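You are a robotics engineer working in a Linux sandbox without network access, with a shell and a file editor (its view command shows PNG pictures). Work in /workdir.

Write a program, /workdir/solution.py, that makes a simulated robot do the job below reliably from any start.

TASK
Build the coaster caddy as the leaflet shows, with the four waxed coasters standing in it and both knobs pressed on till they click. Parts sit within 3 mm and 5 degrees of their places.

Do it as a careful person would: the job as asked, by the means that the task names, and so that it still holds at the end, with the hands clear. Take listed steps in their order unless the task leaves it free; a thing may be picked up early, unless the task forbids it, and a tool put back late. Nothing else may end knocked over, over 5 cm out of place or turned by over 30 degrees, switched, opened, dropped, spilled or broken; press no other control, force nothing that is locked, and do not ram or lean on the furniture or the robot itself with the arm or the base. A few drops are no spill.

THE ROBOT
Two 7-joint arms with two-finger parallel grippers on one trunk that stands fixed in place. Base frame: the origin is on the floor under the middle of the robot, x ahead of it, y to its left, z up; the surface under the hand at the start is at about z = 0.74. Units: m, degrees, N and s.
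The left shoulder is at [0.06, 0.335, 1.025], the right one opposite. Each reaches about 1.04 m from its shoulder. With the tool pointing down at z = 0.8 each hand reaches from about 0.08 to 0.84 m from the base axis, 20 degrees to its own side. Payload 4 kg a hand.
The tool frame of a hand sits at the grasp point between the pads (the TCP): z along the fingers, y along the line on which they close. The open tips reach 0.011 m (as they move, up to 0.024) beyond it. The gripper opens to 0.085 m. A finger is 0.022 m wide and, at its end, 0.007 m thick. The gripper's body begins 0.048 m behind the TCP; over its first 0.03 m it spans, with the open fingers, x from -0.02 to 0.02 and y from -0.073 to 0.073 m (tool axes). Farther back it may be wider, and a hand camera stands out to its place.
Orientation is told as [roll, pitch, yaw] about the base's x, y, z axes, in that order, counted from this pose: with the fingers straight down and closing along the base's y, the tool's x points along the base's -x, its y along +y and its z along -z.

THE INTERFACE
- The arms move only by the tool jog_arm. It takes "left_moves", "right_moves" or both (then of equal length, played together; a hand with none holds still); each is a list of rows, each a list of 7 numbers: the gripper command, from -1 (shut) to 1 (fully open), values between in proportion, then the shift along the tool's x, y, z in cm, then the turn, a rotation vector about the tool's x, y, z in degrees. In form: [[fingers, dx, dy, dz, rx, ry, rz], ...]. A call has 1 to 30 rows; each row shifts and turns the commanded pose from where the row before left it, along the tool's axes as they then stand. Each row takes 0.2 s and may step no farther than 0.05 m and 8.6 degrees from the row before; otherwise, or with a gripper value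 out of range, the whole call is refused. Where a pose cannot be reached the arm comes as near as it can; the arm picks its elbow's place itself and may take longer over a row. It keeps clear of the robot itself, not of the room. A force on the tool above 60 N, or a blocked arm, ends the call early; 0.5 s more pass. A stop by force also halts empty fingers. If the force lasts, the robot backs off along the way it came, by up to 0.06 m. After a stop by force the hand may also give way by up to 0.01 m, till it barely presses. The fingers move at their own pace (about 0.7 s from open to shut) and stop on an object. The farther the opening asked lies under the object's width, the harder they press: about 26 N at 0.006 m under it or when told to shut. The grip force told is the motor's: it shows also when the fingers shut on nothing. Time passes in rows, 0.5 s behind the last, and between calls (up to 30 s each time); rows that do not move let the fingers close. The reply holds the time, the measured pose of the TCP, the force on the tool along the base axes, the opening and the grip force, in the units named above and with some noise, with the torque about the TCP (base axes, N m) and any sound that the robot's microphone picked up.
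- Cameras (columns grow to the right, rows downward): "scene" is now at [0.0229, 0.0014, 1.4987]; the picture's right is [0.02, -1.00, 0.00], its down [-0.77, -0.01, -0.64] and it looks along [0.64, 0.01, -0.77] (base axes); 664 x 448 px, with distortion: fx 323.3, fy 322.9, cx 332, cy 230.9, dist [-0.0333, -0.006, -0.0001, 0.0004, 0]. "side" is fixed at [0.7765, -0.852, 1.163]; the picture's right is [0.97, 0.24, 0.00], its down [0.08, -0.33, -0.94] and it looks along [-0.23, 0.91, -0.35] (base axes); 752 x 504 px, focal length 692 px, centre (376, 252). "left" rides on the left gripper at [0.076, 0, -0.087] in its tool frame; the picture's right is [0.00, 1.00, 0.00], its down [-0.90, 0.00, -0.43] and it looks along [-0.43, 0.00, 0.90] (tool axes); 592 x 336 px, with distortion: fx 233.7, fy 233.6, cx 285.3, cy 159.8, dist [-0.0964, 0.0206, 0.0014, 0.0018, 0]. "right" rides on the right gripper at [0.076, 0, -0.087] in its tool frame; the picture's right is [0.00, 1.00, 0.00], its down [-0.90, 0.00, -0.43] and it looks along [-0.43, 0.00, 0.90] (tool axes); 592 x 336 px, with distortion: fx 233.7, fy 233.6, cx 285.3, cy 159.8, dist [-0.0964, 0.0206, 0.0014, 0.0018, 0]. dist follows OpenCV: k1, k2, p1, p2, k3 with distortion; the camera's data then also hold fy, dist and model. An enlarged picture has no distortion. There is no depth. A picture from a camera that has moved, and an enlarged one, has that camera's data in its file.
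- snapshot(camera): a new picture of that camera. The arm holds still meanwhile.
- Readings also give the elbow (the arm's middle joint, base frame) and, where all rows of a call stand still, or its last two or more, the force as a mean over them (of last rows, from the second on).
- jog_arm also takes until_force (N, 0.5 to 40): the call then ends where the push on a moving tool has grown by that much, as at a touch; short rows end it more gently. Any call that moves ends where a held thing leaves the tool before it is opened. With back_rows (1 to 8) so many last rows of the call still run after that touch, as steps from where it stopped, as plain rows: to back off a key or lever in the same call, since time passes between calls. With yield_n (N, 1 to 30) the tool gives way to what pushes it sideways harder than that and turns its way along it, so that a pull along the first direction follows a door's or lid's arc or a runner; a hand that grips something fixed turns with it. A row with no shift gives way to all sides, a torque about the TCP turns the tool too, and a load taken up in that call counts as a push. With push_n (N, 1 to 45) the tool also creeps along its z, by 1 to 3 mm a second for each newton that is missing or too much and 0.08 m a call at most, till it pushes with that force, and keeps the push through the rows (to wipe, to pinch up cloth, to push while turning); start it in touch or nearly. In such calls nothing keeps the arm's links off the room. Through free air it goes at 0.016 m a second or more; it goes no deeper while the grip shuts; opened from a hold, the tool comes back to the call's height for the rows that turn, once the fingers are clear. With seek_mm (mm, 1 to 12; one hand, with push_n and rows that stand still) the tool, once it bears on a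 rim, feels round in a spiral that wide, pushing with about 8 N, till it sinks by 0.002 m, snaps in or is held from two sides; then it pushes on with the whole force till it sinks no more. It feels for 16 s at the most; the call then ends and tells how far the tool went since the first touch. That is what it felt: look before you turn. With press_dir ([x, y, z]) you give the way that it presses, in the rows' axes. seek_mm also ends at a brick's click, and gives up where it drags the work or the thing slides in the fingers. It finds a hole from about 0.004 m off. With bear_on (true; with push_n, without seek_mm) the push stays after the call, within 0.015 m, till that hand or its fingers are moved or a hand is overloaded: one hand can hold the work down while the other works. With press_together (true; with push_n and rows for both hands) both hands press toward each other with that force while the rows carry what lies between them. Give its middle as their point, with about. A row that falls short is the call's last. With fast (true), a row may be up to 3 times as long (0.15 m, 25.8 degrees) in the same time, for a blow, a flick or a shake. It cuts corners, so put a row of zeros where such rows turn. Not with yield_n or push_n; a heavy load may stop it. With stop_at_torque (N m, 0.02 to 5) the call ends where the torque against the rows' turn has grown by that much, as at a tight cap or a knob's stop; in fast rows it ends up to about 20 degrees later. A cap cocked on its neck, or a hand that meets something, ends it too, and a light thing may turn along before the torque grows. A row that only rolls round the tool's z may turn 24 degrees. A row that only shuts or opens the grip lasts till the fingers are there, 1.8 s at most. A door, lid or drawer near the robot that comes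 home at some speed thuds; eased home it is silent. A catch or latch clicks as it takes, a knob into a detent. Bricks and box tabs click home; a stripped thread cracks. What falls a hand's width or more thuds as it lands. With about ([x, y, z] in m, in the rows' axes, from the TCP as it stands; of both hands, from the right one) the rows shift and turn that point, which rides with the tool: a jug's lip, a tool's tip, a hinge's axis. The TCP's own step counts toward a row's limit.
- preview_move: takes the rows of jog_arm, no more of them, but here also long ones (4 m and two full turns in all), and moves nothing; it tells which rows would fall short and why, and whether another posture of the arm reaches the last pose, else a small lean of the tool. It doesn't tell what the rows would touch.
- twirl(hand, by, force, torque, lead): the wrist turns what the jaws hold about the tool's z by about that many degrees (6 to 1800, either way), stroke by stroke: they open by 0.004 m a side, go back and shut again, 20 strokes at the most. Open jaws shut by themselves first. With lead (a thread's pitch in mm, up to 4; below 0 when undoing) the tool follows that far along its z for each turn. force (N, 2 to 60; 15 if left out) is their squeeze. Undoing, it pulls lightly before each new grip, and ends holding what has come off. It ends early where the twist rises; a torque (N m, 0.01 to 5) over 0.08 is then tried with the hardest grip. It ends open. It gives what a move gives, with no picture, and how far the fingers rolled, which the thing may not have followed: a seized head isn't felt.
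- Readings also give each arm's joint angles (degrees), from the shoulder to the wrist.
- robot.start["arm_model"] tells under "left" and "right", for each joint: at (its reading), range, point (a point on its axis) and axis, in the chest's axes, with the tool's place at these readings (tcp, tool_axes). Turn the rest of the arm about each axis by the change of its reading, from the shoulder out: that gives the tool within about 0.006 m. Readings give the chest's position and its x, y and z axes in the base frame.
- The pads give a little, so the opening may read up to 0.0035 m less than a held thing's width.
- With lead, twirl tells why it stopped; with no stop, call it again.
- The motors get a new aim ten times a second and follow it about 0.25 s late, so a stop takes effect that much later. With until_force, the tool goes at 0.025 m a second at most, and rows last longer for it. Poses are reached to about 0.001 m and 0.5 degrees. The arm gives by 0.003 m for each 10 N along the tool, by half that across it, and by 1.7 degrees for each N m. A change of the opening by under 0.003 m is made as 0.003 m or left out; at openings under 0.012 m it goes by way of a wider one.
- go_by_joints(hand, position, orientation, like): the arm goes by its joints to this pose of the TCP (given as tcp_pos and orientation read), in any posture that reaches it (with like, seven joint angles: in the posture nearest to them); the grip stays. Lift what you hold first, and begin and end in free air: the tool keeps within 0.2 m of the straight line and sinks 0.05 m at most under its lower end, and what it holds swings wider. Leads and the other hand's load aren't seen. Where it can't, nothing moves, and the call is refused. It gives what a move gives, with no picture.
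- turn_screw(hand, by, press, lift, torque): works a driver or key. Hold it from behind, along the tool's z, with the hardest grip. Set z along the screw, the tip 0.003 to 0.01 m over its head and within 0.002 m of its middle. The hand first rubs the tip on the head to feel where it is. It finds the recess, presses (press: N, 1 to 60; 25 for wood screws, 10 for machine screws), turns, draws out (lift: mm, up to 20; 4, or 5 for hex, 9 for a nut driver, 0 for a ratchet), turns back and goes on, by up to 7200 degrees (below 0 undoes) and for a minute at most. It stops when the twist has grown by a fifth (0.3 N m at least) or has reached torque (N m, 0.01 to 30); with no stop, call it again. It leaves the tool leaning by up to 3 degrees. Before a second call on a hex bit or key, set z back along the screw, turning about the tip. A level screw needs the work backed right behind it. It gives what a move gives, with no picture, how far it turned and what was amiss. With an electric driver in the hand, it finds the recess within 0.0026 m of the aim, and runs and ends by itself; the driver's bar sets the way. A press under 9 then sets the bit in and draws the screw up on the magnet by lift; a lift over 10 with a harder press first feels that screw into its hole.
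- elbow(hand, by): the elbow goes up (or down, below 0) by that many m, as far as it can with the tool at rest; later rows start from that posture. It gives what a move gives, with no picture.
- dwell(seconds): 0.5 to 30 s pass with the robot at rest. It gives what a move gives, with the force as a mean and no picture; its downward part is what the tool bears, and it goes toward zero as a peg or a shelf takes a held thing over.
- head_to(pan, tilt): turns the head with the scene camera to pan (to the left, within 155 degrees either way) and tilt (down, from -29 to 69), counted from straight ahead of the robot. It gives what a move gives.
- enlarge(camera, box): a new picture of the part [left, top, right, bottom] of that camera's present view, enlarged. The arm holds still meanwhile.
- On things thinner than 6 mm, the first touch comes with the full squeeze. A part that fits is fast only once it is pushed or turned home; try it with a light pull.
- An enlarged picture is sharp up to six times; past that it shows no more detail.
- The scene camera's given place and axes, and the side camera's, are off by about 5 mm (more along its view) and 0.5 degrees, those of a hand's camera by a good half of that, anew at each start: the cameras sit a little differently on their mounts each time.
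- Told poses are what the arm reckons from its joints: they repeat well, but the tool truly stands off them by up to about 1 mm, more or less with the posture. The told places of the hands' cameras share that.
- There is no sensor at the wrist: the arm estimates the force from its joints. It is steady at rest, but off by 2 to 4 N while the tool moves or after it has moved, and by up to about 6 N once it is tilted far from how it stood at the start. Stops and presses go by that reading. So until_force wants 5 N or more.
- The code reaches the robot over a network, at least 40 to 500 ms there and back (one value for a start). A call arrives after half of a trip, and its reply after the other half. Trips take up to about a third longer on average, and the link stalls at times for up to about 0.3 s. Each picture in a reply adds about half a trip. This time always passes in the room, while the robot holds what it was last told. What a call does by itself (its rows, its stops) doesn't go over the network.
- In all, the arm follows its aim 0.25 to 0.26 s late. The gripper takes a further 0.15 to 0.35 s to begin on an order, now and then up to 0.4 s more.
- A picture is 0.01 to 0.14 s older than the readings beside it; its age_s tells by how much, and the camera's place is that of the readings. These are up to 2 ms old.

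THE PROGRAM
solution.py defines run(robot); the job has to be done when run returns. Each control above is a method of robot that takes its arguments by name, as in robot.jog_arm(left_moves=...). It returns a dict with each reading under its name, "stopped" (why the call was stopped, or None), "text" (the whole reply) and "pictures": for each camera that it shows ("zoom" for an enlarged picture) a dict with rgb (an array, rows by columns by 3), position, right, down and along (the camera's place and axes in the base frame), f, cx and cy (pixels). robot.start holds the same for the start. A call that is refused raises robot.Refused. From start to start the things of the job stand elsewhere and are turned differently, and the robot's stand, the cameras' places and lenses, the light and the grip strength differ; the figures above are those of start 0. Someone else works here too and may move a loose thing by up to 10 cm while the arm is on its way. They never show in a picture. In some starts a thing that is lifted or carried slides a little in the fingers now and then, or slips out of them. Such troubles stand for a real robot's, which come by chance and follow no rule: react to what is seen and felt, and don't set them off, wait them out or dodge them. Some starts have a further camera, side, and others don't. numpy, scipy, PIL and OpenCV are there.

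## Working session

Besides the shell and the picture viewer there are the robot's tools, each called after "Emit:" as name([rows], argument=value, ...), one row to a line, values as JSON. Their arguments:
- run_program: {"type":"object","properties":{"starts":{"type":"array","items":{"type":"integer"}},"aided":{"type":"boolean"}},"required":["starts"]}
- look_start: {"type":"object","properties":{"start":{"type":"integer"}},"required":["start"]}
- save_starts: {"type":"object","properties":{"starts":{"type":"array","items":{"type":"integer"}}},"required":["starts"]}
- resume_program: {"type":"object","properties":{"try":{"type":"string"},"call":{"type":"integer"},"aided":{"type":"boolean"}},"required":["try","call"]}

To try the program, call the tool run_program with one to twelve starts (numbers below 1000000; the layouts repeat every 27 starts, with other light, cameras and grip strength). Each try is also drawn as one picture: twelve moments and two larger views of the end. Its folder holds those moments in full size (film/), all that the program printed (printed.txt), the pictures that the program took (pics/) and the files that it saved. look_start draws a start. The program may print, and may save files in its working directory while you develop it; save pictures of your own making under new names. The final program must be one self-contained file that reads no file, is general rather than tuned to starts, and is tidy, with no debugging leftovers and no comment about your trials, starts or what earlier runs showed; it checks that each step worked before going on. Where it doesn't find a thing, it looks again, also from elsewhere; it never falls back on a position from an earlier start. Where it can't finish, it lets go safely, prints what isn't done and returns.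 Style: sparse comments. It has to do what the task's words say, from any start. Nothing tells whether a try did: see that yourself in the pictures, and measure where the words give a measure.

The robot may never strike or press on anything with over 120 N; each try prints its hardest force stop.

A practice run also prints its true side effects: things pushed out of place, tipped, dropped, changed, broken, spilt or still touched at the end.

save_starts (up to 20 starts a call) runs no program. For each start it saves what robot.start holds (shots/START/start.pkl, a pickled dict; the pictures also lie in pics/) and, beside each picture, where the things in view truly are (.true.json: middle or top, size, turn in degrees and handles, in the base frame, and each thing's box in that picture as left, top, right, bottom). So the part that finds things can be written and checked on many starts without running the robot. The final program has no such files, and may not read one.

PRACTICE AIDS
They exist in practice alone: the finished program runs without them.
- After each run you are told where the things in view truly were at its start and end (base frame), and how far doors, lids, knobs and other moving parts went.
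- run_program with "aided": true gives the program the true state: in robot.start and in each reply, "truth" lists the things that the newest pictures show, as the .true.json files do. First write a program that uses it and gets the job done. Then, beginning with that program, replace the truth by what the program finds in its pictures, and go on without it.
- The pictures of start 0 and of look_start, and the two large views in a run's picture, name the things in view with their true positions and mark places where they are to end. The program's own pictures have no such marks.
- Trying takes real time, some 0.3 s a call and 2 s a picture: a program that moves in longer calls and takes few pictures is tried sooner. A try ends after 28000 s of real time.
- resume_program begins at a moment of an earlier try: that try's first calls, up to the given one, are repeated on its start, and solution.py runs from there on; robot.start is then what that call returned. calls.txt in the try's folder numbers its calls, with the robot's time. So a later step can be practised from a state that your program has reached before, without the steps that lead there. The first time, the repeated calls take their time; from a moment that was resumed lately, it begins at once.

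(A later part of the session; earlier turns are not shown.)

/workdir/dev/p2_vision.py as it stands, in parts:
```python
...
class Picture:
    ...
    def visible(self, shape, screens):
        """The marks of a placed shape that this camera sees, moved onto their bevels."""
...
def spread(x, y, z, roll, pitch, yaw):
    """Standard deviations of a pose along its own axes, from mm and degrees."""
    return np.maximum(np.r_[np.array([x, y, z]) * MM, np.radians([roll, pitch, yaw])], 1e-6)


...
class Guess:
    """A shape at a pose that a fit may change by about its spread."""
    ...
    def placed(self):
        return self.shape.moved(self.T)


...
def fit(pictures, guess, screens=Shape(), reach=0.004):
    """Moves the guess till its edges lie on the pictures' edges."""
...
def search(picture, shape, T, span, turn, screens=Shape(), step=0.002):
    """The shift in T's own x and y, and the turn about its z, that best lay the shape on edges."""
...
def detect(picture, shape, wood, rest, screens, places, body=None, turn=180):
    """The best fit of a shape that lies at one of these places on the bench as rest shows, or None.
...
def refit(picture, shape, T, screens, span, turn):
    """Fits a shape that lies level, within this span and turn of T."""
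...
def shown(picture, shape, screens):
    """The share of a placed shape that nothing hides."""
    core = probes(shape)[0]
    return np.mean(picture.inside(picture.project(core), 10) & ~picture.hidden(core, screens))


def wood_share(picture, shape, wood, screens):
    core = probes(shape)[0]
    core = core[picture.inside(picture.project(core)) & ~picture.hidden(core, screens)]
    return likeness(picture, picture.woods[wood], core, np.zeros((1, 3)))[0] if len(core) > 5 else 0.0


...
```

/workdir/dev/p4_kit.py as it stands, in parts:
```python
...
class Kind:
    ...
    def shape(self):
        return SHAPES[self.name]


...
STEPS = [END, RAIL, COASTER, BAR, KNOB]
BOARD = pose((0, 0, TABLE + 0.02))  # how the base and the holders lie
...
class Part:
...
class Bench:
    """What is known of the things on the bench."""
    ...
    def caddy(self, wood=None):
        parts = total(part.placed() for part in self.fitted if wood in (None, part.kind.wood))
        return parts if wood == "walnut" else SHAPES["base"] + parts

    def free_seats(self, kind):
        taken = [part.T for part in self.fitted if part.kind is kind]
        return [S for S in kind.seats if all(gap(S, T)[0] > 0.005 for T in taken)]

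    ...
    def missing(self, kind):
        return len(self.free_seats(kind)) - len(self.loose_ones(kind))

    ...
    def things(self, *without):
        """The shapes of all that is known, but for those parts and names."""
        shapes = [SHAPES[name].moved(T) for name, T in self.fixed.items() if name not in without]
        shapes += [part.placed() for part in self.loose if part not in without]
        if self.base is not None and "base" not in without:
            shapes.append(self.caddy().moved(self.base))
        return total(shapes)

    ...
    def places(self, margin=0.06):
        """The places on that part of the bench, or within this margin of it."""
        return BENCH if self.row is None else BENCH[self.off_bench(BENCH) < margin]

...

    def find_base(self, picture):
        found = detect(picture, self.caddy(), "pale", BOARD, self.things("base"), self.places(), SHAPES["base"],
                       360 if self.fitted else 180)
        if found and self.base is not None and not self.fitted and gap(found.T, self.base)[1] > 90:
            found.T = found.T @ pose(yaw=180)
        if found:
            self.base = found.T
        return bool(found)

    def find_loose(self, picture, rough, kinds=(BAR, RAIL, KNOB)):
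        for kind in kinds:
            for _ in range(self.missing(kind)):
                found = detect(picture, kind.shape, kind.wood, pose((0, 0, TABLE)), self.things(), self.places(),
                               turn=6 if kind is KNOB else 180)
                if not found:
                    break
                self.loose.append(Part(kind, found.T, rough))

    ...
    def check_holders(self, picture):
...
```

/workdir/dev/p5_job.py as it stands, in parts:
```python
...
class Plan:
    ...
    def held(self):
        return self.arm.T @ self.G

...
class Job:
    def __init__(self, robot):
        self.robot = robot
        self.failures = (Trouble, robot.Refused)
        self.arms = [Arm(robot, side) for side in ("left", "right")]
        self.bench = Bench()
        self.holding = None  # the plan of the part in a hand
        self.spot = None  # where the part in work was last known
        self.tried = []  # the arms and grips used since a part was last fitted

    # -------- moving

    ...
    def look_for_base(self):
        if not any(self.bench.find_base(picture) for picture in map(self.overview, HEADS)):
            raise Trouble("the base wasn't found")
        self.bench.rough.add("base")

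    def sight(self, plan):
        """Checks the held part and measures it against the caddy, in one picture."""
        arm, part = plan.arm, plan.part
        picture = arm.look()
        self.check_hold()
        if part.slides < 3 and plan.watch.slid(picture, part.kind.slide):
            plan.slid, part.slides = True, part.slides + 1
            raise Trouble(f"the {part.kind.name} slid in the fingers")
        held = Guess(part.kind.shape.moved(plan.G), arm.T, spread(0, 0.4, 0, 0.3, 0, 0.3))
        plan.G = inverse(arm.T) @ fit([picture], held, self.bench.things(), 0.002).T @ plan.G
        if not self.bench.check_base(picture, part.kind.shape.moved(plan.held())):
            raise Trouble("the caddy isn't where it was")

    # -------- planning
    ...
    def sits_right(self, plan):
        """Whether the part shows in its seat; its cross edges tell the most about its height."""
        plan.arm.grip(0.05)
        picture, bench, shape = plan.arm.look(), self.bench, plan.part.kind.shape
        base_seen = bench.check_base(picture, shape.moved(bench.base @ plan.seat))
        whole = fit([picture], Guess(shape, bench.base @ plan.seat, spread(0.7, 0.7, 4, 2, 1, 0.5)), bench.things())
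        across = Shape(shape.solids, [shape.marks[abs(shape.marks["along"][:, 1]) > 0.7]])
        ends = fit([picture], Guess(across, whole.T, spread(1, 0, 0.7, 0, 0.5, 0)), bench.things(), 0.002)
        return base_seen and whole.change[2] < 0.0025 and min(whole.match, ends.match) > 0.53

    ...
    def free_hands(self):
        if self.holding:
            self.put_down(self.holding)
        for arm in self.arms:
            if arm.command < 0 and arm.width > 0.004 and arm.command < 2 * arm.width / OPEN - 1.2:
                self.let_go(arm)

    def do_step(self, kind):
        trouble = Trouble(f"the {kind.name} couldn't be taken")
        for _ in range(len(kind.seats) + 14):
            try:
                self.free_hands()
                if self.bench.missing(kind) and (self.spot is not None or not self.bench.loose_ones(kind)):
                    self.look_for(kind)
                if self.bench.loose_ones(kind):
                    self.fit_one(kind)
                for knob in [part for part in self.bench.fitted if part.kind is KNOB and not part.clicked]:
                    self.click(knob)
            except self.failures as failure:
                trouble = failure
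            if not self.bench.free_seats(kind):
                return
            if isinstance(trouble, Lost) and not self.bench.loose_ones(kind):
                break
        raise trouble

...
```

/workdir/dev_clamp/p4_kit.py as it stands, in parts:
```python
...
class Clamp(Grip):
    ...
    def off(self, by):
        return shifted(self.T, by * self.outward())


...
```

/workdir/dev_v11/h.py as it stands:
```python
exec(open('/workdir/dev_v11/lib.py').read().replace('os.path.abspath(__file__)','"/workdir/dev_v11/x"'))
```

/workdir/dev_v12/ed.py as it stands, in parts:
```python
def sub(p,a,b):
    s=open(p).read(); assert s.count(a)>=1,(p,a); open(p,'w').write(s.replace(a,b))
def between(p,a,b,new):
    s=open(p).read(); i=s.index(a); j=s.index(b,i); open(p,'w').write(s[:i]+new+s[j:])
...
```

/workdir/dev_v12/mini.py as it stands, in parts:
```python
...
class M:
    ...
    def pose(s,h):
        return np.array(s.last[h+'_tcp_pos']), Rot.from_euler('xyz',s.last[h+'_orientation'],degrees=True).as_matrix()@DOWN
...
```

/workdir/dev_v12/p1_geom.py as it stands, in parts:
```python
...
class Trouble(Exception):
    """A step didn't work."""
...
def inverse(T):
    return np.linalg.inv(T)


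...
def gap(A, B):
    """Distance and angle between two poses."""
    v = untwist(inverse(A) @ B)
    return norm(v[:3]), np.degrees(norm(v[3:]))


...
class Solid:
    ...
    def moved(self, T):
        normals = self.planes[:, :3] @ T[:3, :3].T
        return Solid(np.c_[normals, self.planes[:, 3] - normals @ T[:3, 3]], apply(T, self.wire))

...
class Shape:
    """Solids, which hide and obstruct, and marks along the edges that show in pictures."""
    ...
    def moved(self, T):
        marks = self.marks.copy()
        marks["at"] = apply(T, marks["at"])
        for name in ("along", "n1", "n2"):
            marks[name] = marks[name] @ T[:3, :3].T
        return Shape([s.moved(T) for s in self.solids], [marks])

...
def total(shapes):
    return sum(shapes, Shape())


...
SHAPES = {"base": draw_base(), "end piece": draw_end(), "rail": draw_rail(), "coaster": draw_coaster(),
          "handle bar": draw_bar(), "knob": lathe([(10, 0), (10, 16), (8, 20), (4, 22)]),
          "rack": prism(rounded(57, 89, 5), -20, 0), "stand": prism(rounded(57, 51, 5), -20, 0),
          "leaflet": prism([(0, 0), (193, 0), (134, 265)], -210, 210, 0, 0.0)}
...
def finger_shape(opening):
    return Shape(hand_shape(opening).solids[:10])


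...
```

```bash
cd /workdir && cat > tmp/st2.py <<'E'
import re,glob,numpy as np,collections
out=collections.defaultdict(list)
for f in sorted(glob.glob('runs/06[0-9]_*/log.txt')+glob.glob('runs/070_*/log.txt')):
    kind=None;first=True
    for l in open(f):
        m=re.search(r'PLAN (end piece|rail|coaster|handle bar|knob)',l)
        if m: kind=m[1];first=True
        m=re.search(r'fit sits_right sup ([\d.]+) m ([\d.]+) n (\d+) chg \[(.*?)\]',l)
        if m and first:
            first=False
            out[kind].append((float(m[4].split()[2]),float(m[2]),f.split('/')[1],[float(v) for v in m[4].split()[:2]]))
for k,v in out.items():
    z=np.array([a[0] for a in v]); print(k,len(z),np.percentile(z,[0,1,5,50,95,99,100]).round(2))
    print('  low',[a for a in sorted(v)[:5]])
    print('  xy',np.percentile(np.abs([a[3] for a in v]),[50,95,99,100],axis=0).round(2).T)
E
python3 tmp/st2.py; grep -n "def search" -A28 dev/p2_vision.py; grep -n "def detect" -A40 dev/p2_vision.py;  grep -n "^def fit" -A45 dev/p2_vision.py
```

```text
end piece 144 [-4.48 -3.5  -2.04  0.08  2.44  3.52  8.75]
  low [(-4.48, 0.65, '070_start229', [-1.56, -0.43]), (-3.53, 0.7, '060_start126', [0.41, -0.2]), (-3.47, 0.67, '065_start151', [0.21, -0.26]), (-3.13, 0.67, '066_start153', [-0.37, 0.02]), (-2.57, 0.66, '066_start161', [0.36, 0.26])]
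  xy [[0.3  0.78 1.36 2.56]
 [0.17 0.55 0.67 0.85]]
coaster 274 [-1.88 -1.68 -1.39 -0.45  2.23  3.74  6.84]
  low [(-1.88, 0.81, '060_start131', [-0.26, -0.01]), (-1.88, 0.82, '065_start140', [-0.16, 0.09]), (-1.83, 0.84, '064_start208', [0.19, -0.62]), (-1.63, 0.81, '064_start208', [0.09, 0.12]), (-1.58, 0.73, '065_start140', [0.03, 0.01])]
  xy [[0.09 0.26 0.31 0.33]
 [0.17 0.55 0.64 0.81]]
handle bar 68 [-2.53 -2.19 -1.78 -0.78  0.21  0.72  1.1 ]
  low [(-2.53, 0.66, '070_start228', [0.82, 0.17]), (-2.03, 0.69, '065_start149', [0.6, -0.13]), (-1.92, 0.66, '065_start140', [0.05, 0.49]), (-1.8, 0.76, '070_start233', [-0.56, 0.14]), (-1.74, 0.73, '065_start151', [0.27, 0.13])]
  xy [[0.36 0.94 1.17 1.21]
 [0.2  0.5  0.56 0.63]]
221:def search(picture, shape, T, span, turn, screens=Shape(), step=0.002):
222-    """The shift in T's own x and y, and the turn about its z, that best lay the shape on edges."""
223-    layers = widened(picture.edges, max(1.5, step / picture.pixel_size(T[:3, 3])))
224-    grid = np.arange(-int(span / step), int(span / step) + 1) * step
225-    shifts = np.array([(x, y, 0.0) for x in grid for y in grid if np.hypot(x, y) <= span]) @ T[:3, :3].T
226-    angle = np.degrees(1.5 * step / max(norm(shape.marks["at"][:, :2]).max(), step))
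227-    best = (0.0, T)
228-    for yaw in np.arange(-int(turn / angle), int(turn / angle) + 1) * angle:
229-        turned = T @ pose(yaw=yaw)
230-        marks = picture.visible(shape.moved(turned), screens)
231-        if len(marks) < 6:
232-            continue
233-        marks = marks[::1 + len(marks) // 160]
234-        layer = direction_of(*picture.normals(marks)[2].T)
235-        pixels = picture.project(marks["at"] + shifts[:, None]).round().astype(int)
236-        x, y = np.clip(pixels, 0, picture.size - 1).transpose(2, 0, 1)
237-        scores = (layers[layer, y, x] * picture.inside(pixels)) @ marks["share"] / marks["share"].sum()
238-        if scores.max() > best[0]:
239-            best = (scores.max(), shifted(turned, shifts[scores.argmax()]))
240-    return best
241-
242-
243-def probes(shape, off=0.013, level=True):
244-    """Points inside a shape, and a level ring or a whole shell round it."""
245-    corners = shape.points()
246-    cloud = np.random.default_rng(0).uniform(corners.min(0) - 0.02, corners.max(0) + 0.02, (6000, 3))
247-    core = cloud[shape.distance(cloud) < -0.002][:60]
248-    if level:
249-        cloud[:, 2] = core[:, 2].mean()
258:def detect(picture, shape, wood, rest, screens, places, body=None, turn=180):
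259-    """The best fit of a shape that lies at one of these places on the bench as rest shows, or None.
260-
261-    The body is the part of the shape that is made of that wood. Its colour
262-    proposes poses, and the edges judge them.
263-    """
264-    image = picture.without(picture.woods[wood], screens)
265-    core, ring = probes((body or shape).moved(rest))
266-    places = places - (0, 0, TABLE)
267-    pixels = picture.project(places + core.mean(0))
268-    near = sample(cv2.dilate(image, np.ones((9, 9))), pixels[None])[0]
269-    places = places[(near > 0.5) & picture.inside(pixels)]
270-    proposals = []
271-    for yaw in np.arange(0, turn, 6) if len(places) else []:
272-        within, beside = (likeness(picture, image, apply(pose(yaw=yaw), points), places) for points in (core, ring))
273-        scores = within - 0.6 * beside
274-        proposals += [(scores[i], pose(places[i], yaw)) for i in np.argsort(-scores)[:40] if scores[i] > 0.3]
275-    best, tried = None, []
276-    for _, P in sorted(proposals, key=lambda proposal: -proposal[0]):
277-        if len(tried) < 5 and all(d > 0.02 or 20 < a < turn - 20 for d, a in (gap(P, Q) for Q in tried)):
278-            tried.append(P)
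279-            guess = refit(picture, shape, P @ rest, screens, 0.012, 8 if turn > 6 else 0)
280-            colour = likeness(picture, image, apply(guess.T @ inverse(rest), core), np.zeros((1, 3)))[0]
281-            guess.score = guess.support * colour
282-            if guess.seen > 8 and guess.score > (best.score if best else 0.4):
283-                best = guess
284-    return best
285-
286-
287-def refit(picture, shape, T, screens, span, turn):
288-    """Fits a shape that lies level, within this span and turn of T."""
289-    upright = pose(T[:3, 3])
290-    guess = Guess(shape.moved(inverse(upright) @ T), upright, spread(5, 5, 0.7, 0.2, 0.2, 2 if turn else 0))
291-    if span:
292-        guess.T = search(picture, guess.shape, upright, span, turn, screens)[1]
293-    fit([picture], guess, screens, 0.003)
294-    guess.shape, guess.T = shape, pose((*guess.T[:2, 3], T[2, 3]), heading(guess.T)) @ inverse(upright) @ T
295-    return guess
296-
297-
298-def shown(picture, shape, screens):
199:def fit(pictures, guess, screens=Shape(), reach=0.004):
200-    """Moves the guess till its edges lie on the pictures' edges."""
201-    prior = guess.spread ** -2.0
202-    for window in [reach * 0.55 ** k for k in range(9) if reach * 0.55 ** k > 0.001] + [0.001, 0.0008]:
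203-        placed = guess.placed()
204-        table = np.vstack([measure(picture, guess.T, placed, screens, window) for picture in pictures])
205-        levers, (found, strength, noise, width, share) = table[:, :6], table[:, 6:].T
206-        clear = strength ** 2 / (strength ** 2 + 0.03 ** 2)
207-        move = np.zeros(6)
208-        for soft in (3.0, 2.0, 1.5, 1.5):
209-            miss = (found - levers @ move) / (soft * np.maximum(noise, width / 3))
210-            weight = clear * share / noise ** 2 / (1 + miss ** 2) ** 2
211-            move = np.linalg.solve(levers.T @ (levers * weight[:, None]) + np.diag(prior),
212-                                   levers.T @ (weight * found) - prior * guess.change)
213-        guess.T, guess.change = guess.T @ twist(move), guess.change + move
214-    guess.seen = len(table)
215-    if guess.seen:
216-        guess.support = np.mean((strength > 0.02) & (abs(found) < 2.5 * noise))
217-        guess.match = np.average(clear * np.exp(-0.25 * (found / noise) ** 2), weights=share)
218-    return guess
219-
220-
221-def search(picture, shape, T, span, turn, screens=Shape(), step=0.002):
222-    """The shift in T's own x and y, and the turn about its z, that best lay the shape on edges."""
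223-    layers = widened(picture.edges, max(1.5, step / picture.pixel_size(T[:3, 3])))
224-    grid = np.arange(-int(span / step), int(span / step) + 1) * step
225-    shifts = np.array([(x, y, 0.0) for x in grid for y in grid if np.hypot(x, y) <= span]) @ T[:3, :3].T
226-    angle = np.degrees(1.5 * step / max(norm(shape.marks["at"][:, :2]).max(), step))
227-    best = (0.0, T)
228-    for yaw in np.arange(-int(turn / angle), int(turn / angle) + 1) * angle:
229-        turned = T @ pose(yaw=yaw)
230-        marks = picture.visible(shape.moved(turned), screens)
231-        if len(marks) < 6:
232-            continue
233-        marks = marks[::1 + len(marks) // 160]
234-        layer = direction_of(*picture.normals(marks)[2].T)
235-        pixels = picture.project(marks["at"] + shifts[:, None]).round().astype(int)
236-        x, y = np.clip(pixels, 0, picture.size - 1).transpose(2, 0, 1)
237-        scores = (layers[layer, y, x] * picture.inside(pixels)) @ marks["share"] / marks["share"].sum()
238-        if scores.max() > best[0]:
239-            best = (scores.max(), shifted(turned, shifts[scores.argmax()]))
240-    return best
241-
242-
243-def probes(shape, off=0.013, level=True):
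244-    """Points inside a shape, and a level ring or a whole shell round it."""
```

```bash
cd /workdir && cat dev/h.py | head -30; grep -n "pickle" -B12 -A6 dev/dbg.py | sed -n 1,90p; cat dev/resume.sh
```

```text
exec(open('/workdir/dev/lib.py').read().replace('os.path.abspath(__file__)','"/workdir/dev/x"'))
1-
2-
3-# ---- development hooks (not part of the final program)
4:import pickle, time, traceback, warnings
5-warnings.filterwarnings("ignore", message="Gimbal")
6-_L = open("log.txt", "w")
7-_T0 = time.time()
8-np.set_printoptions(precision=2, suppress=True, linewidth=220)
9-def LOG(*a):
10-    print("%4.0f" % (time.time() - _T0), *a, file=_L, flush=True)
--
37-            return r
38-        return call
39-def _wrap(cls, name, after):
40-    f = getattr(cls, name)
41-    def g(self, *a, **k):
42-        r = f(self, *a, **k); after(self, r, *a); return r
43-    setattr(cls, name, g)
44-def _state(tag, picture):
45-    job = _JOB[0]; b = job.bench
46-    st = dict(tag=tag, call=_N[0], data=picture.data, T=picture.T, hand=[(a.side, a.T, a.width) for a in job.arms], base=b.base, fixed=dict(b.fixed), rough=set(b.rough),
47-              loose=[(p.kind.name, p.T, p.rough) for p in b.loose], fitted=[(p.kind.name, p.T) for p in b.fitted],
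48-              held=job.holding and (job.holding.arm.side, job.holding.part.kind.name, job.holding.G), row=b.row, spot=job.spot, truth=job.robot.truth)
49:    pickle.dump(st, open("p%03d.pkl" % _N[0], "wb"))
50-_wrap(Arm, "look", lambda s, r: _state(s.side, r))
51-_wrap(Job, "overview", lambda s, r, *a: _state("scene", r))
52-_cal = Arm.calibrate
53-def _cal2(s, data):
54-    m = s.camera_match; _cal(s, data)
55-    if m != s.camera_match: LOG("calibrate", s.side, round(s.camera_match, 2), _show(untwist(inverse(CAMERA) @ s.camera)))
--
89-    finally: _held_truth(self, None, plan)
90-Job.sight = _sight2
91-def _touched(s, r, plan):
92-    LOG("NOTE touch", r); s.robot.snapshot(camera=plan.arm.side) if s.robot.truth else 0; _truth(s, r)
93-_wrap(Job, "press_home", _touched)
94-_wrap(Bench, "lies_down", lambda s, r, *a: r and LOG("NOTE lies down"))
95-_wrap(Job, "feel_top", lambda s, r, *a: LOG("NOTE proud %.1f" % (r * 1000)))
96-_wrap(Job, "pushes", lambda s, r, *a: LOG("NOTE pushes", [(e, a.side, _p(T @ DOWN)) for e, a, T in r]))
97-_wrap(Job, "standing", lambda s, r, *a: LOG("      at", r[0], "h %.1f" % (r[1] * 1000)))
98-_KINDS = {k.name: k for k in STEPS}
99-def _dump(job):
100-    b = job.bench
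101:    pickle.dump(dict(base=b.base, fixed=b.fixed, rough=b.rough, row=b.row, keep_off=[(q.planes, q.wire) for q in b.keep_off.solids],
102-                     loose=[(p.kind.name, p.T, p.rough, p.stray) for p in b.loose], fitted=[(p.kind.name, p.T) for p in b.fitted], spot=job.spot,
103-                     arms=[(a.camera, a.aim, a.command) for a in job.arms]), open("s%03d.pkl" % _N[0], "wb"))
104-    LOG("STATE at call", _N[0])
105-def _restore(job, st):
106-    b = job.bench
107-    b.base, b.fixed, b.rough, b.keep_off = st["base"], st["fixed"], st["rough"], Shape([Solid(*q) for q in st["keep_off"]])
#!/bin/sh
# resume.sh RUN CALL [extra file]: dev build that takes up the state saved at that call
cd /workdir; cat dev/p[0-9]_*.py dev/dbg.py > solution.py
python3 - $1 $2 >> solution.py <<'P'
import sys,base64
d=base64.b64encode(open('/workdir/runs/%s/s%03d.pkl'%(sys.argv[1],int(sys.argv[2])),'rb').read()).decode()
print('import base64\n_ST = pickle.loads(base64.b64decode("%s"))\n_N[0] = %d\nJob.survey = lambda self: _restore(self, _ST)'%(d,int(sys.argv[2])))
P
[ -n "$3" ] && cat $3 >> solution.py
python3 -m py_compile solution.py
```

```bash
cd /workdir && cp -r dev dev_v13 && python3 - <<'E'
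exec(open('/workdir/dev/ed.py').read())
between(K,"    def check_base(self, picture, screens=Shape()):","    def check_holders(self, picture):",'''    def fit_base(self, picture, screens, span):
        """Fits the caddy within this span of its place. Its grooves repeat, so a weak fit may be some grooves off."""
        found = refit(picture, self.caddy(), self.base, screens, span, 6)
        if found.support > 0.8:
            return found
        others = [refit(picture, self.caddy(), found.T @ pose((0.026 * n, 0, 0)), screens, 0.004, 2)
                  for n in (-2, -1, 1, 2)]
        return max([found] + [other for other in others if other.seen > 80 and other.match > found.match + 0.12],
                   key=lambda guess: guess.match)

    def check_base(self, picture, screens=Shape()):
        """Follows the caddy; False if it should show there and doesn't."""
        screens = screens + self.things("base")
        if len(picture.visible(self.caddy().moved(self.base), screens)) < 80:
            return True
        for span in (0.025,) if "base" in self.rough else (0.0, 0.025):
            found = self.fit_base(picture, screens, span)
            if found.support > 0.5:
                self.base = found.T
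                self.rough.discard("base")
                return True
        return self.find_base(picture)

''')
E
grep -n "def fit_base" -B3 -A28 dev/p4_kit.py; cat dev/ed.py; cat dev/lib.py | head -30
```

```text
349-
350-    # -------- from the hands' pictures
351-
352:    def fit_base(self, picture, screens, span):
353-        """Fits the caddy within this span of its place. Its grooves repeat, so a weak fit may be some grooves off."""
354-        found = refit(picture, self.caddy(), self.base, screens, span, 6)
355-        if found.support > 0.8:
356-            return found
357-        others = [refit(picture, self.caddy(), found.T @ pose((0.026 * n, 0, 0)), screens, 0.004, 2)
358-                  for n in (-2, -1, 1, 2)]
359-        return max([found] + [other for other in others if other.seen > 80 and other.match > found.match + 0.12],
360-                   key=lambda guess: guess.match)
361-
362-    def check_base(self, picture, screens=Shape()):
363-        """Follows the caddy; False if it should show there and doesn't."""
364-        screens = screens + self.things("base")
365-        if len(picture.visible(self.caddy().moved(self.base), screens)) < 80:
366-            return True
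367-        for span in (0.025,) if "base" in self.rough else (0.0, 0.025):
368-            found = self.fit_base(picture, screens, span)
369-            if found.support > 0.5:
370-                self.base = found.T
371-                self.rough.discard("base")
372-                return True
373-        return self.find_base(picture)
374-
375-    def check_holders(self, picture):
376-        for name, (kind, _) in HOLDERS.items():
377-            T = self.fixed[name]
378-            parts = [part for part in self.loose_ones(kind) if part.rough]
379-            shape = SHAPES[name] + total(part.placed() for part in parts).moved(inverse(T))
380-            screens = self.things(name, *parts)
def sub(p,a,b):
    s=open(p).read(); assert s.count(a)>=1,(p,a); open(p,'w').write(s.replace(a,b))
def between(p,a,b,new):
    s=open(p).read(); i=s.index(a); j=s.index(b,i); open(p,'w').write(s[:i]+new+s[j:])
G,V,A,K,J,D=['/workdir/dev/'+n+'.py' for n in ('p1_geom','p2_vision','p3_arm','p4_kit','p5_job','dbg')]
import os,sys,pickle,json,time,glob
_d=os.path.dirname(os.path.abspath(__file__))
for _f in sorted(glob.glob(_d+'/p[0-9]_*.py')): exec(compile(open(_f).read(),_f,'exec'))
np.set_printoptions(precision=2,suppress=True,linewidth=200)
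def draw(pic,shapes,screens=None,k=2,cols=((0,255,255),(255,0,255),(255,255,0))):
    im=cv2.resize(np.ascontiguousarray(pic.data['rgb']),None,fx=k,fy=k,interpolation=cv2.INTER_CUBIC)
    for i,s in enumerate(shapes):
        m=pic.visible(s,total(shapes[:i]+shapes[i+1:])+(screens or Shape()))
        if len(m):
            for u in pic.project(m['at']): cv2.circle(im,tuple(int(round(v*16)) for v in (u+.5)*k-.5),14,cols[i%len(cols)],-1,cv2.LINE_AA,4)
    return im
def save(name,ims,cols=2):
    h=max(i.shape[0] for i in ims); w=max(i.shape[1] for i in ims)
    W=np.zeros((h*((len(ims)+cols-1)//cols),w*cols,3),np.uint8)
    for n,i in enumerate(ims): W[(n//cols)*h:(n//cols)*h+i.shape[0],(n%cols)*w:(n%cols)*w+i.shape[1]]=i
    cv2.imwrite(name,W[...,::-1])
def tcp(r,h):
    ro,pi,ya=r[h+'_orientation']; return pose(r[h+'_tcp_pos'],ya,pi,ro)@DOWN
def show(v): return np.r_[v[:3]*1000,np.degrees(v[3:])]
def truth_of(s):
    out=[]
    for f in sorted(glob.glob(f'/workdir/shots/{s}/pics/*.true.json')):
        for t in json.load(open(f))['things']:
            if not any(u['name']==t['name'] and u['centre']==t['centre'] for u in out): out.append(t)
    return out
def wire(im,pic,shape,k,col=(255,0,255)):
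    for s in shape.solids:
        for u in pic.project(s.wire):
            if abs(u).max()<5000: cv2.circle(im,tuple(int(round(v)) for v in (u+.5)*k-.5),1,col,-1)
    return im
```

```bash
cd /workdir && cat > dev/alias_test.py <<'E'
exec(open('/workdir/dev/h.py').read())
KIN={k.name:k for k in STEPS}
def load(f):
    st=pickle.load(open(f,'rb'))
    hand=total(finger_shape(w).moved(T) for s,T,w in st['hand'] if s==st['tag'])
    b=Bench(); b.base,b.fixed,b.rough,b.row=st['base'],st['fixed'],set(st['rough']),st['row']
    b.loose=[Part(KIN[n],T,r) for n,T,r in st['loose']]; b.fitted=[Part(KIN[n],T) for n,T in st['fitted']]
    scr=Shape()
    if st['held']:
        T=[T for s,T,w in st['hand'] if s==st['held'][0]][0]; scr=SHAPES[st['held'][1]].moved(T@st['held'][2])
    return st,b,Picture(st['data'],st['T'],hand),scr
if __name__=='__main__':
    rng=np.random.default_rng(int(sys.argv[1]))
    fs=[f for f in sorted(glob.glob('/workdir/runs/066_*/p*.pkl')+glob.glob('/workdir/runs/068_*/p*.pkl')+glob.glob('/workdir/runs/070_*/p*.pkl')) if '229' not in f]
    new=Bench.fit_base; old=lambda s,p,scr,span: refit(p,s.caddy(),s.base,scr,span,6)
    import collections; res=collections.Counter(); t0=time.time()
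    for f in rng.permutation(fs):
        if time.time()-t0>float(sys.argv[2]): break
        st,b,p,scr=load(f)
        if st['tag']=='scene' or 'base' in b.rough or len(p.visible(b.caddy().moved(b.base),scr+b.things('base')))<80: continue
        g=old(b,p,scr+b.things('base'),0)
        if g.support<0.55: continue
        true=g.T
        a=rng.uniform(0,6.28); r=rng.uniform(0.01,0.1)
        for name,off in (('0',(0,0,0)),('26',(rng.choice([-1,1])*0.026+rng.normal(0,0.002),rng.normal(0,0.002),0)),('52',(rng.choice([-1,1])*0.052+rng.normal(0,0.002),rng.normal(0,0.002),0)),('rnd',(r*np.cos(a),r*np.sin(a),0))):
            for tag,fn in (('old',old),('new',new)):
                Bench.fit_base=fn; b.base=true@pose(off)
                ok=b.check_base(p,scr)
                out='notfound' if not ok else 'right' if gap(b.base,true)[0]<0.004 else 'unseen' if np.allclose(b.base,true@pose(off)) else 'WRONG'
                res[name,tag,out]+=1
                if out=='WRONG' and tag=='new': print(f[14:],name,np.round(off,3),(inverse(true)@b.base)[:2,3].round(3),'sup %.2f'%g.support,g.seen,len(b.fitted),flush=True)
    for k in sorted(res): print(k,res[k])
E
(python3 dev/alias_test.py 1 240 > tmp/a1.txt 2>&1 &) ; python3 dev/alias_test.py 2 240 > tmp/a2.txt 2>&1; sleep 15; cat tmp/a1.txt tmp/a2.txt
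```

```text
066_start158/p192.pkl rnd [0.02 0.   0.  ] [0.02 0.  ] sup 0.66 864 4
070_start235/p261.pkl rnd [-0.1  -0.01  0.  ] [-0.13 -0.  ] sup 0.84 694 5
068_start215/p363.pkl rnd [ 0.03 -0.05  0.  ] [-0.02 -0.05] sup 0.95 170 10
066_start157/p303.pkl 26 [-0.02 -0.    0.  ] [-0.02 -0.  ] sup 0.71 123 7
068_start213/p066.pkl rnd [0.01 0.05 0.  ] [-0.   -0.02] sup 0.91 391 2
066_start154/p168.pkl rnd [0.06 0.01 0.  ] [0.01 0.  ] sup 0.94 737 5
068_start223/p286.pkl rnd [-0.01  0.03  0.  ] [-0.05 -0.  ] sup 0.89 551 10
066_start158/p093.pkl rnd [-0.02  0.04  0.  ] [-0.    0.02] sup 0.72 292 2
070_start233/p174.pkl rnd [0.01 0.01 0.  ] [-0.01 -0.  ] sup 0.79 746 5
068_start219/p208.pkl rnd [ 0.   -0.03  0.  ] [ 0.   -0.03] sup 0.84 331 7
070_start226/p017.pkl rnd [ 0.07 -0.    0.  ] [0.04 0.  ] sup 0.99 523 0
066_start156/p595.pkl rnd [0.02 0.02 0.  ] [0.   0.01] sup 0.75 867 7
070_start233/p061.pkl rnd [0.02 0.04 0.  ] [0.02 0.04] sup 1.00 155 2
066_start158/p221.pkl rnd [-0.09 -0.01  0.  ] [ 0.02 -0.  ] sup 0.84 587 4
('0', 'new', 'right') 51
('0', 'old', 'right') 51
('26', 'new', 'WRONG') 1
('26', 'new', 'right') 50
('26', 'old', 'WRONG') 27
('26', 'old', 'notfound') 5
('26', 'old', 'right') 19
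('52', 'new', 'right') 51
('52', 'old', 'WRONG') 24
('52', 'old', 'notfound') 18
('52', 'old', 'right') 9
('rnd', 'new', 'WRONG') 13
('rnd', 'new', 'notfound') 10
('rnd', 'new', 'right') 26
('rnd', 'new', 'unseen') 2
('rnd', 'old', 'WRONG') 8
('rnd', 'old', 'notfound') 14
('rnd', 'old', 'right') 27
('rnd', 'old', 'unseen') 2
068_start220/p240.pkl rnd [ 0.04 -0.01  0.  ] [ 0.04 -0.01] sup 1.00 205 8
066_start156/p123.pkl rnd [-0.01  0.05  0.  ] [0.   0.03] sup 0.96 82 2
068_start217/p196.pkl rnd [-0.03 -0.02  0.  ] [ 0.   -0.02] sup 0.97 380 3
066_start154/p261.pkl rnd [-0.02  0.02  0.  ] [-0.01 -0.  ] sup 0.99 207 6
068_start219/p017.pkl rnd [ 0.01 -0.01  0.  ] [-0.   -0.01] sup 0.98 523 0
070_start235/p240.pkl rnd [-0.04 -0.02  0.  ] [0.01 0.02] sup 0.82 264 4
068_start216/p061.pkl rnd [-0.01  0.03  0.  ] [-0.06  0.03] sup 0.98 353 2
066_start161/p379.pkl rnd [ 0.01 -0.01  0.  ] [ 0.01 -0.01] sup 0.75 261 9
068_start217/p488.pkl rnd [ 0.01 -0.04  0.  ] [ 0.   -0.04] sup 0.87 381 8
066_start162/p056.pkl rnd [-0.01  0.04  0.  ] [0.   0.05] sup 0.96 572 2
066_start153/p156.pkl rnd [0.05 0.01 0.  ] [ 0.02 -0.02] sup 0.88 405 2
068_start220/p103.pkl rnd [0.01 0.03 0.  ] [-0.    0.02] sup 0.96 459 3
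066_start162/p021.pkl rnd [0.02 0.03 0.  ] [0.   0.01] sup 1.00 321 0
066_start153/p444.pkl rnd [-0.07 -0.04  0.  ] [-0.07 -0.04] sup 0.96 161 10
070_start235/p141.pkl rnd [0.04 0.02 0.  ] [ 0.01 -0.  ] sup 0.82 401 3
066_start163/p039.pkl rnd [ 0.03 -0.05  0.  ] [-0.   -0.02] sup 0.87 494 1
066_start156/p201.pkl rnd [ 0.05 -0.07  0.  ] [0.01 0.04] sup 0.89 702 4
('0', 'new', 'right') 56
('0', 'old', 'right') 56
('26', 'new', 'right') 54
('26', 'new', 'unseen') 2
('26', 'old', 'WRONG') 36
('26', 'old', 'notfound') 2
('26', 'old', 'right') 16
('26', 'old', 'unseen') 2
('52', 'new', 'right') 55
('52', 'new', 'unseen') 1
('52', 'old', 'WRONG') 31
('52', 'old', 'notfound') 12
('52', 'old', 'right') 12
('52', 'old', 'unseen') 1
('rnd', 'new', 'WRONG') 17
('rnd', 'new', 'notfound') 11
('rnd', 'new', 'right') 26
('rnd', 'new', 'unseen') 2
('rnd', 'old', 'WRONG') 19
('rnd', 'old', 'notfound') 11
('rnd', 'old', 'right') 24
('rnd', 'old', 'unseen') 2
```

```bash
cd /workdir && cat > dev/alias_data.py <<'E'
exec(open('/workdir/dev/alias_test.py').read().split("if __name__")[0])
rng=np.random.default_rng(int(sys.argv[1]))
fs=[f for f in sorted(glob.glob('/workdir/runs/066_*/p*.pkl')+glob.glob('/workdir/runs/068_*/p*.pkl')+glob.glob('/workdir/runs/070_*/p*.pkl')) if '229' not in f]
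out=[];t0=time.time()
for f in rng.permutation(fs):
    if time.time()-t0>float(sys.argv[2]): break
    st,b,p,scr=load(f); scr=scr+b.things('base'); caddy=b.caddy()
    if st['tag']=='scene' or 'base' in b.rough or len(p.visible(caddy.moved(b.base),scr))<80: continue
    g=refit(p,caddy,b.base,scr,0,6)
    if g.support<0.55: continue
    true=g.T
    def rec(q):
        if q is None: return None
        d=min(gap(q.T,true)[0]+gap(q.T,true@pose(yaw=a))[1]/1000 for a in (0,180))
        return dict(sup=q.support,match=q.match,seen=q.seen,d=d,wood=wood_share(p,SHAPES['base'].moved(q.T),'pale',scr+total(x.placed() for x in b.fitted).moved(q.T)))
    t=time.time(); det=detect(p,caddy,'pale',BOARD,scr,b.places(),SHAPES['base'],360 if b.fitted else 180); td=time.time()-t
    cases=[]
    for k in range(4):
        a=rng.uniform(0,6.28); r=rng.uniform(0.01,0.1)*(k>0)
        B=true@pose((r*np.cos(a),r*np.sin(a),0),rng.normal(0,6)*(k>1))
        if len(p.visible(caddy.moved(B),scr))<80: continue
        f0=refit(p,caddy,B,scr,0,6); f1=refit(p,caddy,B,scr,0.025,6)
        best=max([q for q in (f0,f1,det) if q and q.seen>80] or [f0],key=lambda q:q.match)
        al=[refit(p,caddy,best.T@pose((0.026*n,0,0)),scr,0.004,2) for n in (-2,-1,1,2)]
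        cases.append(dict(moved=k>0,f0=rec(f0),f1=rec(f1),det=rec(det),al=[rec(q) for q in al],shift0=gap(f0.T,B)[0]))
    out.append(dict(f=f,n=len(b.fitted),true=rec(g),cases=cases,td=td))
pickle.dump(out,open('/workdir/tmp/al%s.pkl'%sys.argv[1],'wb')); print(len(out),np.mean([o['td'] for o in out]))
E
(python3 dev/alias_data.py 1 270 > tmp/a1.txt 2>&1 &) ; python3 dev/alias_data.py 2 270 > tmp/a2.txt 2>&1; sleep 8; cat tmp/a1.txt tmp/a2.txt
```

```text
70 1.3766629219055175
71 1.3400883943262234
```

```bash
cd /workdir && cat > tmp/al.py <<'E'
import pickle,numpy as np,collections
D=sum((pickle.load(open(f'/workdir/tmp/al{i}.pkl','rb')) for i in (1,2)),[])
R=[];W=[]
for o in D:
    for c in o['cases']:
        for q in [c['f0'],c['f1'],c['det']]+c['al']:
            if q and q['seen']>80: (R if q['d']<0.005 else W).append((q['sup'],q['match'],q['wood'],q['seen'],o['true']['match']-q['match']))
R=np.array(R);W=np.array(W)
np.set_printoptions(precision=2,suppress=True,linewidth=200)
print('right',len(R));print(np.percentile(R,[0,1,5,25,50],axis=0))
print('wrong',len(W));print(np.percentile(W,[50,75,95,99,100],axis=0))
W5=W[W[:,0]>0.5];print('wrong>0.5',len(W5));print(np.percentile(W5,[0,5,25,50,75,95,99,100],axis=0))
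def rule(c,strong=0.8,margin=0.1,sure=0.7,low=0.5,wood=0.0):
    f=c['f0']
    if f['sup']<strong:
        riv=[q for q in [c['f1'],c['det']]+c['al'] if q and q['seen']>80 and q['match']>f['match']+margin]
        if riv:
            f=max(riv,key=lambda q:q['match'])
            if f['sup']<sure: return 'notfound'
    if f['sup']<=low or (f['sup']<sure and f['wood']<wood): return 'notfound'
    return 'right' if f['d']<0.005 else 'WRONG'
for kw in [{},dict(margin=0.05),dict(sure=0.75),dict(low=0.55),dict(low=0.6),dict(wood=0.5),dict(wood=0.6),dict(wood=0.7),dict(strong=0.85,sure=0.75,margin=0.05,low=0.55)]:
    print(kw,sorted(collections.Counter((c['moved'],rule(c,**kw)) for o in D for c in o['cases']).items()))
for o in D:
    for c in o['cases']:
        if rule(c)=='WRONG': print(o['f'][14:],o['n'],{k:round(float(v),2) for k,v in o['true'].items()},{k:round(float(v),3) for k,v in c['f0'].items()},c['det'] and {k:round(float(v),3) for k,v in c['det'].items()})
E
python3 tmp/al.py
```

```text
right 628
[[  0.42   0.31   0.    83.    -0.06]
 [  0.66   0.49   0.    94.27  -0.02]
 [  0.73   0.55   0.   170.    -0.01]
 [  0.83   0.64   0.97 395.5   -0.  ]
 [  0.89   0.67   1.   579.    -0.  ]]
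wrong 2943
[[  0.43   0.26   0.81 574.     0.41]
 [  0.52   0.32   0.95 743.     0.46]
 [  0.65   0.43   1.   863.     0.55]
 [  0.73   0.52   1.   931.16   0.61]
 [  0.93   0.7    1.   983.     0.73]]
wrong>0.5 874
[[  0.5    0.24   0.    81.     0.01]
 [  0.5    0.29   0.   162.6    0.2 ]
 [  0.53   0.32   0.76 383.25   0.28]
 [  0.57   0.36   0.9  523.     0.34]
 [  0.62   0.4    0.99 712.     0.38]
 [  0.71   0.5    1.   857.35   0.44]
 [  0.8    0.61   1.   888.27   0.46]
 [  0.93   0.7    1.   945.     0.58]]
{} [((False, 'right'), 141), ((True, 'WRONG'), 12), ((True, 'notfound'), 156), ((True, 'right'), 241)]
{'margin': 0.05} [((False, 'right'), 141), ((True, 'WRONG'), 10), ((True, 'notfound'), 158), ((True, 'right'), 241)]
{'sure': 0.75} [((False, 'right'), 141), ((True, 'WRONG'), 5), ((True, 'notfound'), 165), ((True, 'right'), 239)]
{'low': 0.55} [((False, 'right'), 141), ((True, 'WRONG'), 11), ((True, 'notfound'), 157), ((True, 'right'), 241)]
{'low': 0.6} [((False, 'right'), 141), ((True, 'WRONG'), 9), ((True, 'notfound'), 159), ((True, 'right'), 241)]
{'wood': 0.5} [((False, 'right'), 141), ((True, 'WRONG'), 11), ((True, 'notfound'), 157), ((True, 'right'), 241)]
{'wood': 0.6} [((False, 'right'), 141), ((True, 'WRONG'), 11), ((True, 'notfound'), 157), ((True, 'right'), 241)]
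{'wood': 0.7} [((False, 'right'), 141), ((True, 'WRONG'), 11), ((True, 'notfound'), 157), ((True, 'right'), 241)]
{'strong': 0.85, 'sure': 0.75, 'margin': 0.05, 'low': 0.55} [((False, 'notfound'), 1), ((False, 'right'), 140), ((True, 'WRONG'), 2), ((True, 'notfound'), 168), ((True, 'right'), 239)]
066_start158/p230.pkl 4 {'sup': 0.93, 'match': 0.73, 'seen': 745.0, 'd': 0.0, 'wood': 1.0} {'sup': 0.59, 'match': 0.348, 'seen': 743.0, 'd': 0.034, 'wood': 0.973} {'sup': 0.503, 'match': 0.272, 'seen': 612.0, 'd': 0.136, 'wood': 0.878}
070_start233/p370.pkl 10 {'sup': 0.82, 'match': 0.64, 'seen': 784.0, 'd': 0.0, 'wood': 0.0} {'sup': 0.545, 'match': 0.286, 'seen': 481.0, 'd': 0.073, 'wood': 0.0} {'sup': 0.503, 'match': 0.322, 'seen': 604.0, 'd': 0.027, 'wood': 1.0}
068_start220/p240.pkl 8 {'sup': 1.0, 'match': 0.7, 'seen': 205.0, 'd': 0.0, 'wood': 1.0} {'sup': 0.722, 'match': 0.524, 'seen': 90.0, 'd': 0.082, 'wood': 1.0} None
068_start214/p065.pkl 2 {'sup': 0.93, 'match': 0.71, 'seen': 408.0, 'd': 0.0, 'wood': 1.0} {'sup': 0.256, 'match': 0.159, 'seen': 407.0, 'd': 0.049, 'wood': 0.636} {'sup': 0.745, 'match': 0.48, 'seen': 428.0, 'd': 0.005, 'wood': 1.0}
068_start214/p065.pkl 2 {'sup': 0.93, 'match': 0.71, 'seen': 408.0, 'd': 0.0, 'wood': 1.0} {'sup': 0.305, 'match': 0.211, 'seen': 318.0, 'd': 0.072, 'wood': 0.936} {'sup': 0.745, 'match': 0.48, 'seen': 428.0, 'd': 0.005, 'wood': 1.0}
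068_start214/p065.pkl 2 {'sup': 0.93, 'match': 0.71, 'seen': 408.0, 'd': 0.0, 'wood': 1.0} {'sup': 0.257, 'match': 0.154, 'seen': 354.0, 'd': 0.058, 'wood': 0.683} {'sup': 0.745, 'match': 0.48, 'seen': 428.0, 'd': 0.005, 'wood': 1.0}
066_start162/p418.pkl 9 {'sup': 0.87, 'match': 0.67, 'seen': 528.0, 'd': 0.0, 'wood': 0.0} {'sup': 0.356, 'match': 0.191, 'seen': 624.0, 'd': 0.033, 'wood': 0.0} None
066_start153/p444.pkl 10 {'sup': 0.96, 'match': 0.76, 'seen': 161.0, 'd': 0.0, 'wood': 0.99} {'sup': 0.561, 'match': 0.293, 'seen': 98.0, 'd': 0.074, 'wood': 0.961} None
070_start235/p141.pkl 3 {'sup': 0.82, 'match': 0.62, 'seen': 401.0, 'd': 0.0, 'wood': 0.97} {'sup': 0.171, 'match': 0.104, 'seen': 514.0, 'd': 0.098, 'wood': 0.875} {'sup': 0.701, 'match': 0.45, 'seen': 415.0, 'd': 0.015, 'wood': 0.955}
070_start235/p141.pkl 3 {'sup': 0.82, 'match': 0.62, 'seen': 401.0, 'd': 0.0, 'wood': 0.97} {'sup': 0.289, 'match': 0.152, 'seen': 467.0, 'd': 0.046, 'wood': 0.919} {'sup': 0.701, 'match': 0.45, 'seen': 415.0, 'd': 0.015, 'wood': 0.955}
070_start235/p141.pkl 3 {'sup': 0.82, 'match': 0.62, 'seen': 401.0, 'd': 0.0, 'wood': 0.97} {'sup': 0.17, 'match': 0.103, 'seen': 546.0, 'd': 0.101, 'wood': 0.556} {'sup': 0.701, 'match': 0.45, 'seen': 415.0, 'd': 0.015, 'wood': 0.955}
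070_start231/p154.pkl 3 {'sup': 0.94, 'match': 0.7, 'seen': 347.0, 'd': 0.0, 'wood': 1.0} {'sup': 0.293, 'match': 0.192, 'seen': 225.0, 'd': 0.033, 'wood': 1.0} None
```

```bash
cd /workdir && python3 - <<'E'
exec(open('/workdir/dev/ed.py').read())
between(K,"    def fit_base(self, picture, screens, span):","    def check_holders(self, picture):",'''    def best_rival(self, picture, screens, found):
        """A clearly better fit of the caddy than this one, nearby, anywhere, or some grooves on; or None."""
        caddy = self.caddy()
        rivals = [refit(picture, caddy, self.base, screens, 0.025, 6), self.detect_base(picture, screens)]
        best = max([found] + [rival for rival in rivals if rival and rival.seen > 80], key=lambda guess: guess.match)
        rivals = [refit(picture, caddy, best.T @ pose((0.026 * n, 0, 0)), screens, 0.004, 2) for n in (-2, -1, 1, 2)]
        best = max([best] + [rival for rival in rivals if rival.seen > 80], key=lambda guess: guess.match)
        return best if best.match > found.match + 0.07 else None

    def check_base(self, picture, screens=Shape()):
        """Follows the caddy; False if it should show there and doesn't."""
        screens, rough = screens + self.things("base"), "base" in self.rough
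        if len(picture.visible(self.caddy().moved(self.base), screens)) < 80:
            return True
        found = refit(picture, self.caddy(), self.base, screens, 0.025 * rough, 6)
        rival = found.support < 0.85 and self.best_rival(picture, screens, found)
        if rival and rival.support > 0.75:
            found = rival
        elif found.support < 0.53 or (rival and not rough):
            return False
        self.base = found.T
        self.rough.discard("base")
        return True

''')
between(K,"    def find_base(self, picture):","    def find_loose(self",'''    def detect_base(self, picture, screens):
        found = detect(picture, self.caddy(), "pale", BOARD, screens, self.places(), SHAPES["base"],
                       360 if self.fitted else 180)
        if found and self.base is not None and not self.fitted and gap(found.T, self.base)[1] > 90:
            found.T = found.T @ pose(yaw=180)
        return found

    def find_base(self, picture):
        found = self.detect_base(picture, self.things("base"))
        if found:
            self.base = found.T
        return bool(found)

''')
sub(J,'''        self.tried = []  # the arms and grips used since a part was last fitted
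''','''        self.tried = []  # the arms and grips used since a part was last fitted
        self.base_astray = False
''')
sub(J,'''        self.bench.rough.add("base")

    def sight''','''        self.bench.rough.add("base")
        self.base_astray = False

    def sight''')
sub(J,'''moved(plan.held())):
            raise Trouble("the caddy isn't where it was")''','''moved(plan.held())):
            self.base_astray = True
            raise Trouble("the caddy isn't where it was")''')
sub(J,'''                self.free_hands()
                if self.bench.missing(kind) and''','''                self.free_hands()
                if self.base_astray:
                    self.look_for_base()
                if self.bench.missing(kind) and''')
sub(J,"return base_seen and whole.change[2] < 0.0025 and","return base_seen and abs(whole.change[2]) < 0.0025 and")
E
cat > dev/presence_data.py <<'E'
exec(open('/workdir/dev/alias_test.py').read().split("if __name__")[0])
rng=np.random.default_rng(int(sys.argv[1]))
fs=[f for f in sorted(glob.glob('/workdir/runs/06[4-8]_*/p*.pkl')+glob.glob('/workdir/runs/070_*/p*.pkl')) if '229' not in f]
out=[];t0=time.time()
for f in rng.permutation(fs):
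    if time.time()-t0>float(sys.argv[2]): break
    st,b,p,scr=load(f); caddy=b.caddy()
    if st['tag']=='scene' or st['held'] or 'base' in b.rough or len(p.visible(caddy.moved(b.base),b.things('base')))<200: continue
    g=refit(p,caddy,b.base,b.things('base'),0,6)
    if g.support<0.6: continue
    b.base=g.T
    def rate(kind,S,true):
        placed=kind.shape.moved(b.base@S); th=b.things()
        q=fit([p],Guess(kind.shape,b.base@S,spread(0.5,0.5,0.5,1,1,0.5)),th,0.002)
        out.append((kind.name,true,q.seen,q.support,q.match,shown(p,placed,th),wood_share(p,placed,kind.wood,th),f))
    for part in list(b.fitted):
        b.fitted.remove(part); rate(part.kind,part.T,True); b.fitted.append(part)
    for kind in STEPS:
        fr=b.free_seats(kind)
        if fr and b.missing(kind)==0:
            rate(kind,fr[rng.integers(len(fr))],False)
        if fr and rng.random()<0.5: break
pickle.dump(out,open('/workdir/tmp/pr%s.pkl'%sys.argv[1],'wb')); print(len(out))
E
(python3 dev/presence_data.py 1 100 > tmp/a1.txt 2>&1 &) ; python3 dev/presence_data.py 2 100 > tmp/a2.txt 2>&1; sleep 4; cat tmp/a1.txt tmp/a2.txt
cat > tmp/pr.py <<'E'
import pickle,numpy as np
np.set_printoptions(precision=2,suppress=True,linewidth=200)
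D=sum((pickle.load(open(f'/workdir/tmp/pr{i}.pkl','rb')) for i in (1,2)),[])
for k in ('end piece','rail','coaster','handle bar','knob'):
    for t in (True,False):
        a=np.array([d[2:7] for d in D if d[0]==k and d[1]==t and d[5]>0.5 and d[2]>15])
        if len(a): print(k,t,len(a),'sup',np.percentile(a[:,1],[0,1,5,50,95,99,100]),'match',np.percentile(a[:,2],[0,1,5,50,95,99,100]),'wood',np.percentile(a[:,4],[0,1,5,50,95,100]))
E
python3 tmp/pr.py
```

```text
1527
1533
end piece True 569 sup [0.45 0.69 0.79 0.91 0.98 0.99 1.  ] match [0.31 0.5  0.58 0.71 0.82 0.86 0.9 ] wood [0.26 0.52 0.7  1.   1.   1.  ]
end piece False 21 sup [0.08 0.09 0.12 0.22 0.37 0.41 0.43] match [0.07 0.07 0.07 0.15 0.23 0.24 0.24] wood [0.47 0.49 0.58 0.85 1.   1.  ]
rail True 364 sup [0.31 0.59 0.76 0.92 0.98 1.   1.  ] match [0.35 0.53 0.62 0.77 0.86 0.9  0.95] wood [0.35 0.44 0.6  0.96 1.   1.  ]
rail False 36 sup [0.14 0.15 0.16 0.34 0.58 0.64 0.64] match [0.09 0.09 0.11 0.22 0.34 0.37 0.39] wood [0.   0.   0.   0.   0.02 0.06]
coaster True 363 sup [0.29 0.59 0.7  0.9  1.   1.   1.  ] match [0.16 0.53 0.62 0.74 0.91 0.93 0.96] wood [0.44 0.45 0.49 0.99 1.   1.  ]
coaster False 55 sup [0.2  0.21 0.23 0.39 0.55 0.64 0.69] match [0.09 0.1  0.14 0.22 0.4  0.48 0.54] wood [0.38 0.45 0.54 0.9  1.   1.  ]
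handle bar True 18 sup [0.7  0.73 0.82 0.94 0.98 1.   1.  ] match [0.61 0.61 0.64 0.73 0.83 0.85 0.85] wood [0.87 0.87 0.89 0.99 1.   1.  ]
handle bar False 77 sup [0.19 0.2  0.22 0.35 0.49 0.56 0.66] match [0.14 0.14 0.16 0.25 0.35 0.39 0.41] wood [0.   0.   0.   0.02 0.2  0.27]
knob True 9 sup [0.79 0.79 0.79 0.94 1.   1.   1.  ] match [0.57 0.57 0.57 0.82 0.87 0.87 0.87] wood [0.95 0.95 0.95 0.99 1.   1.  ]
knob False 39 sup [0.06 0.07 0.11 0.31 0.61 0.71 0.77] match [0.05 0.06 0.08 0.21 0.36 0.44 0.45] wood [0.   0.   0.   0.04 0.55 0.6 ]
```

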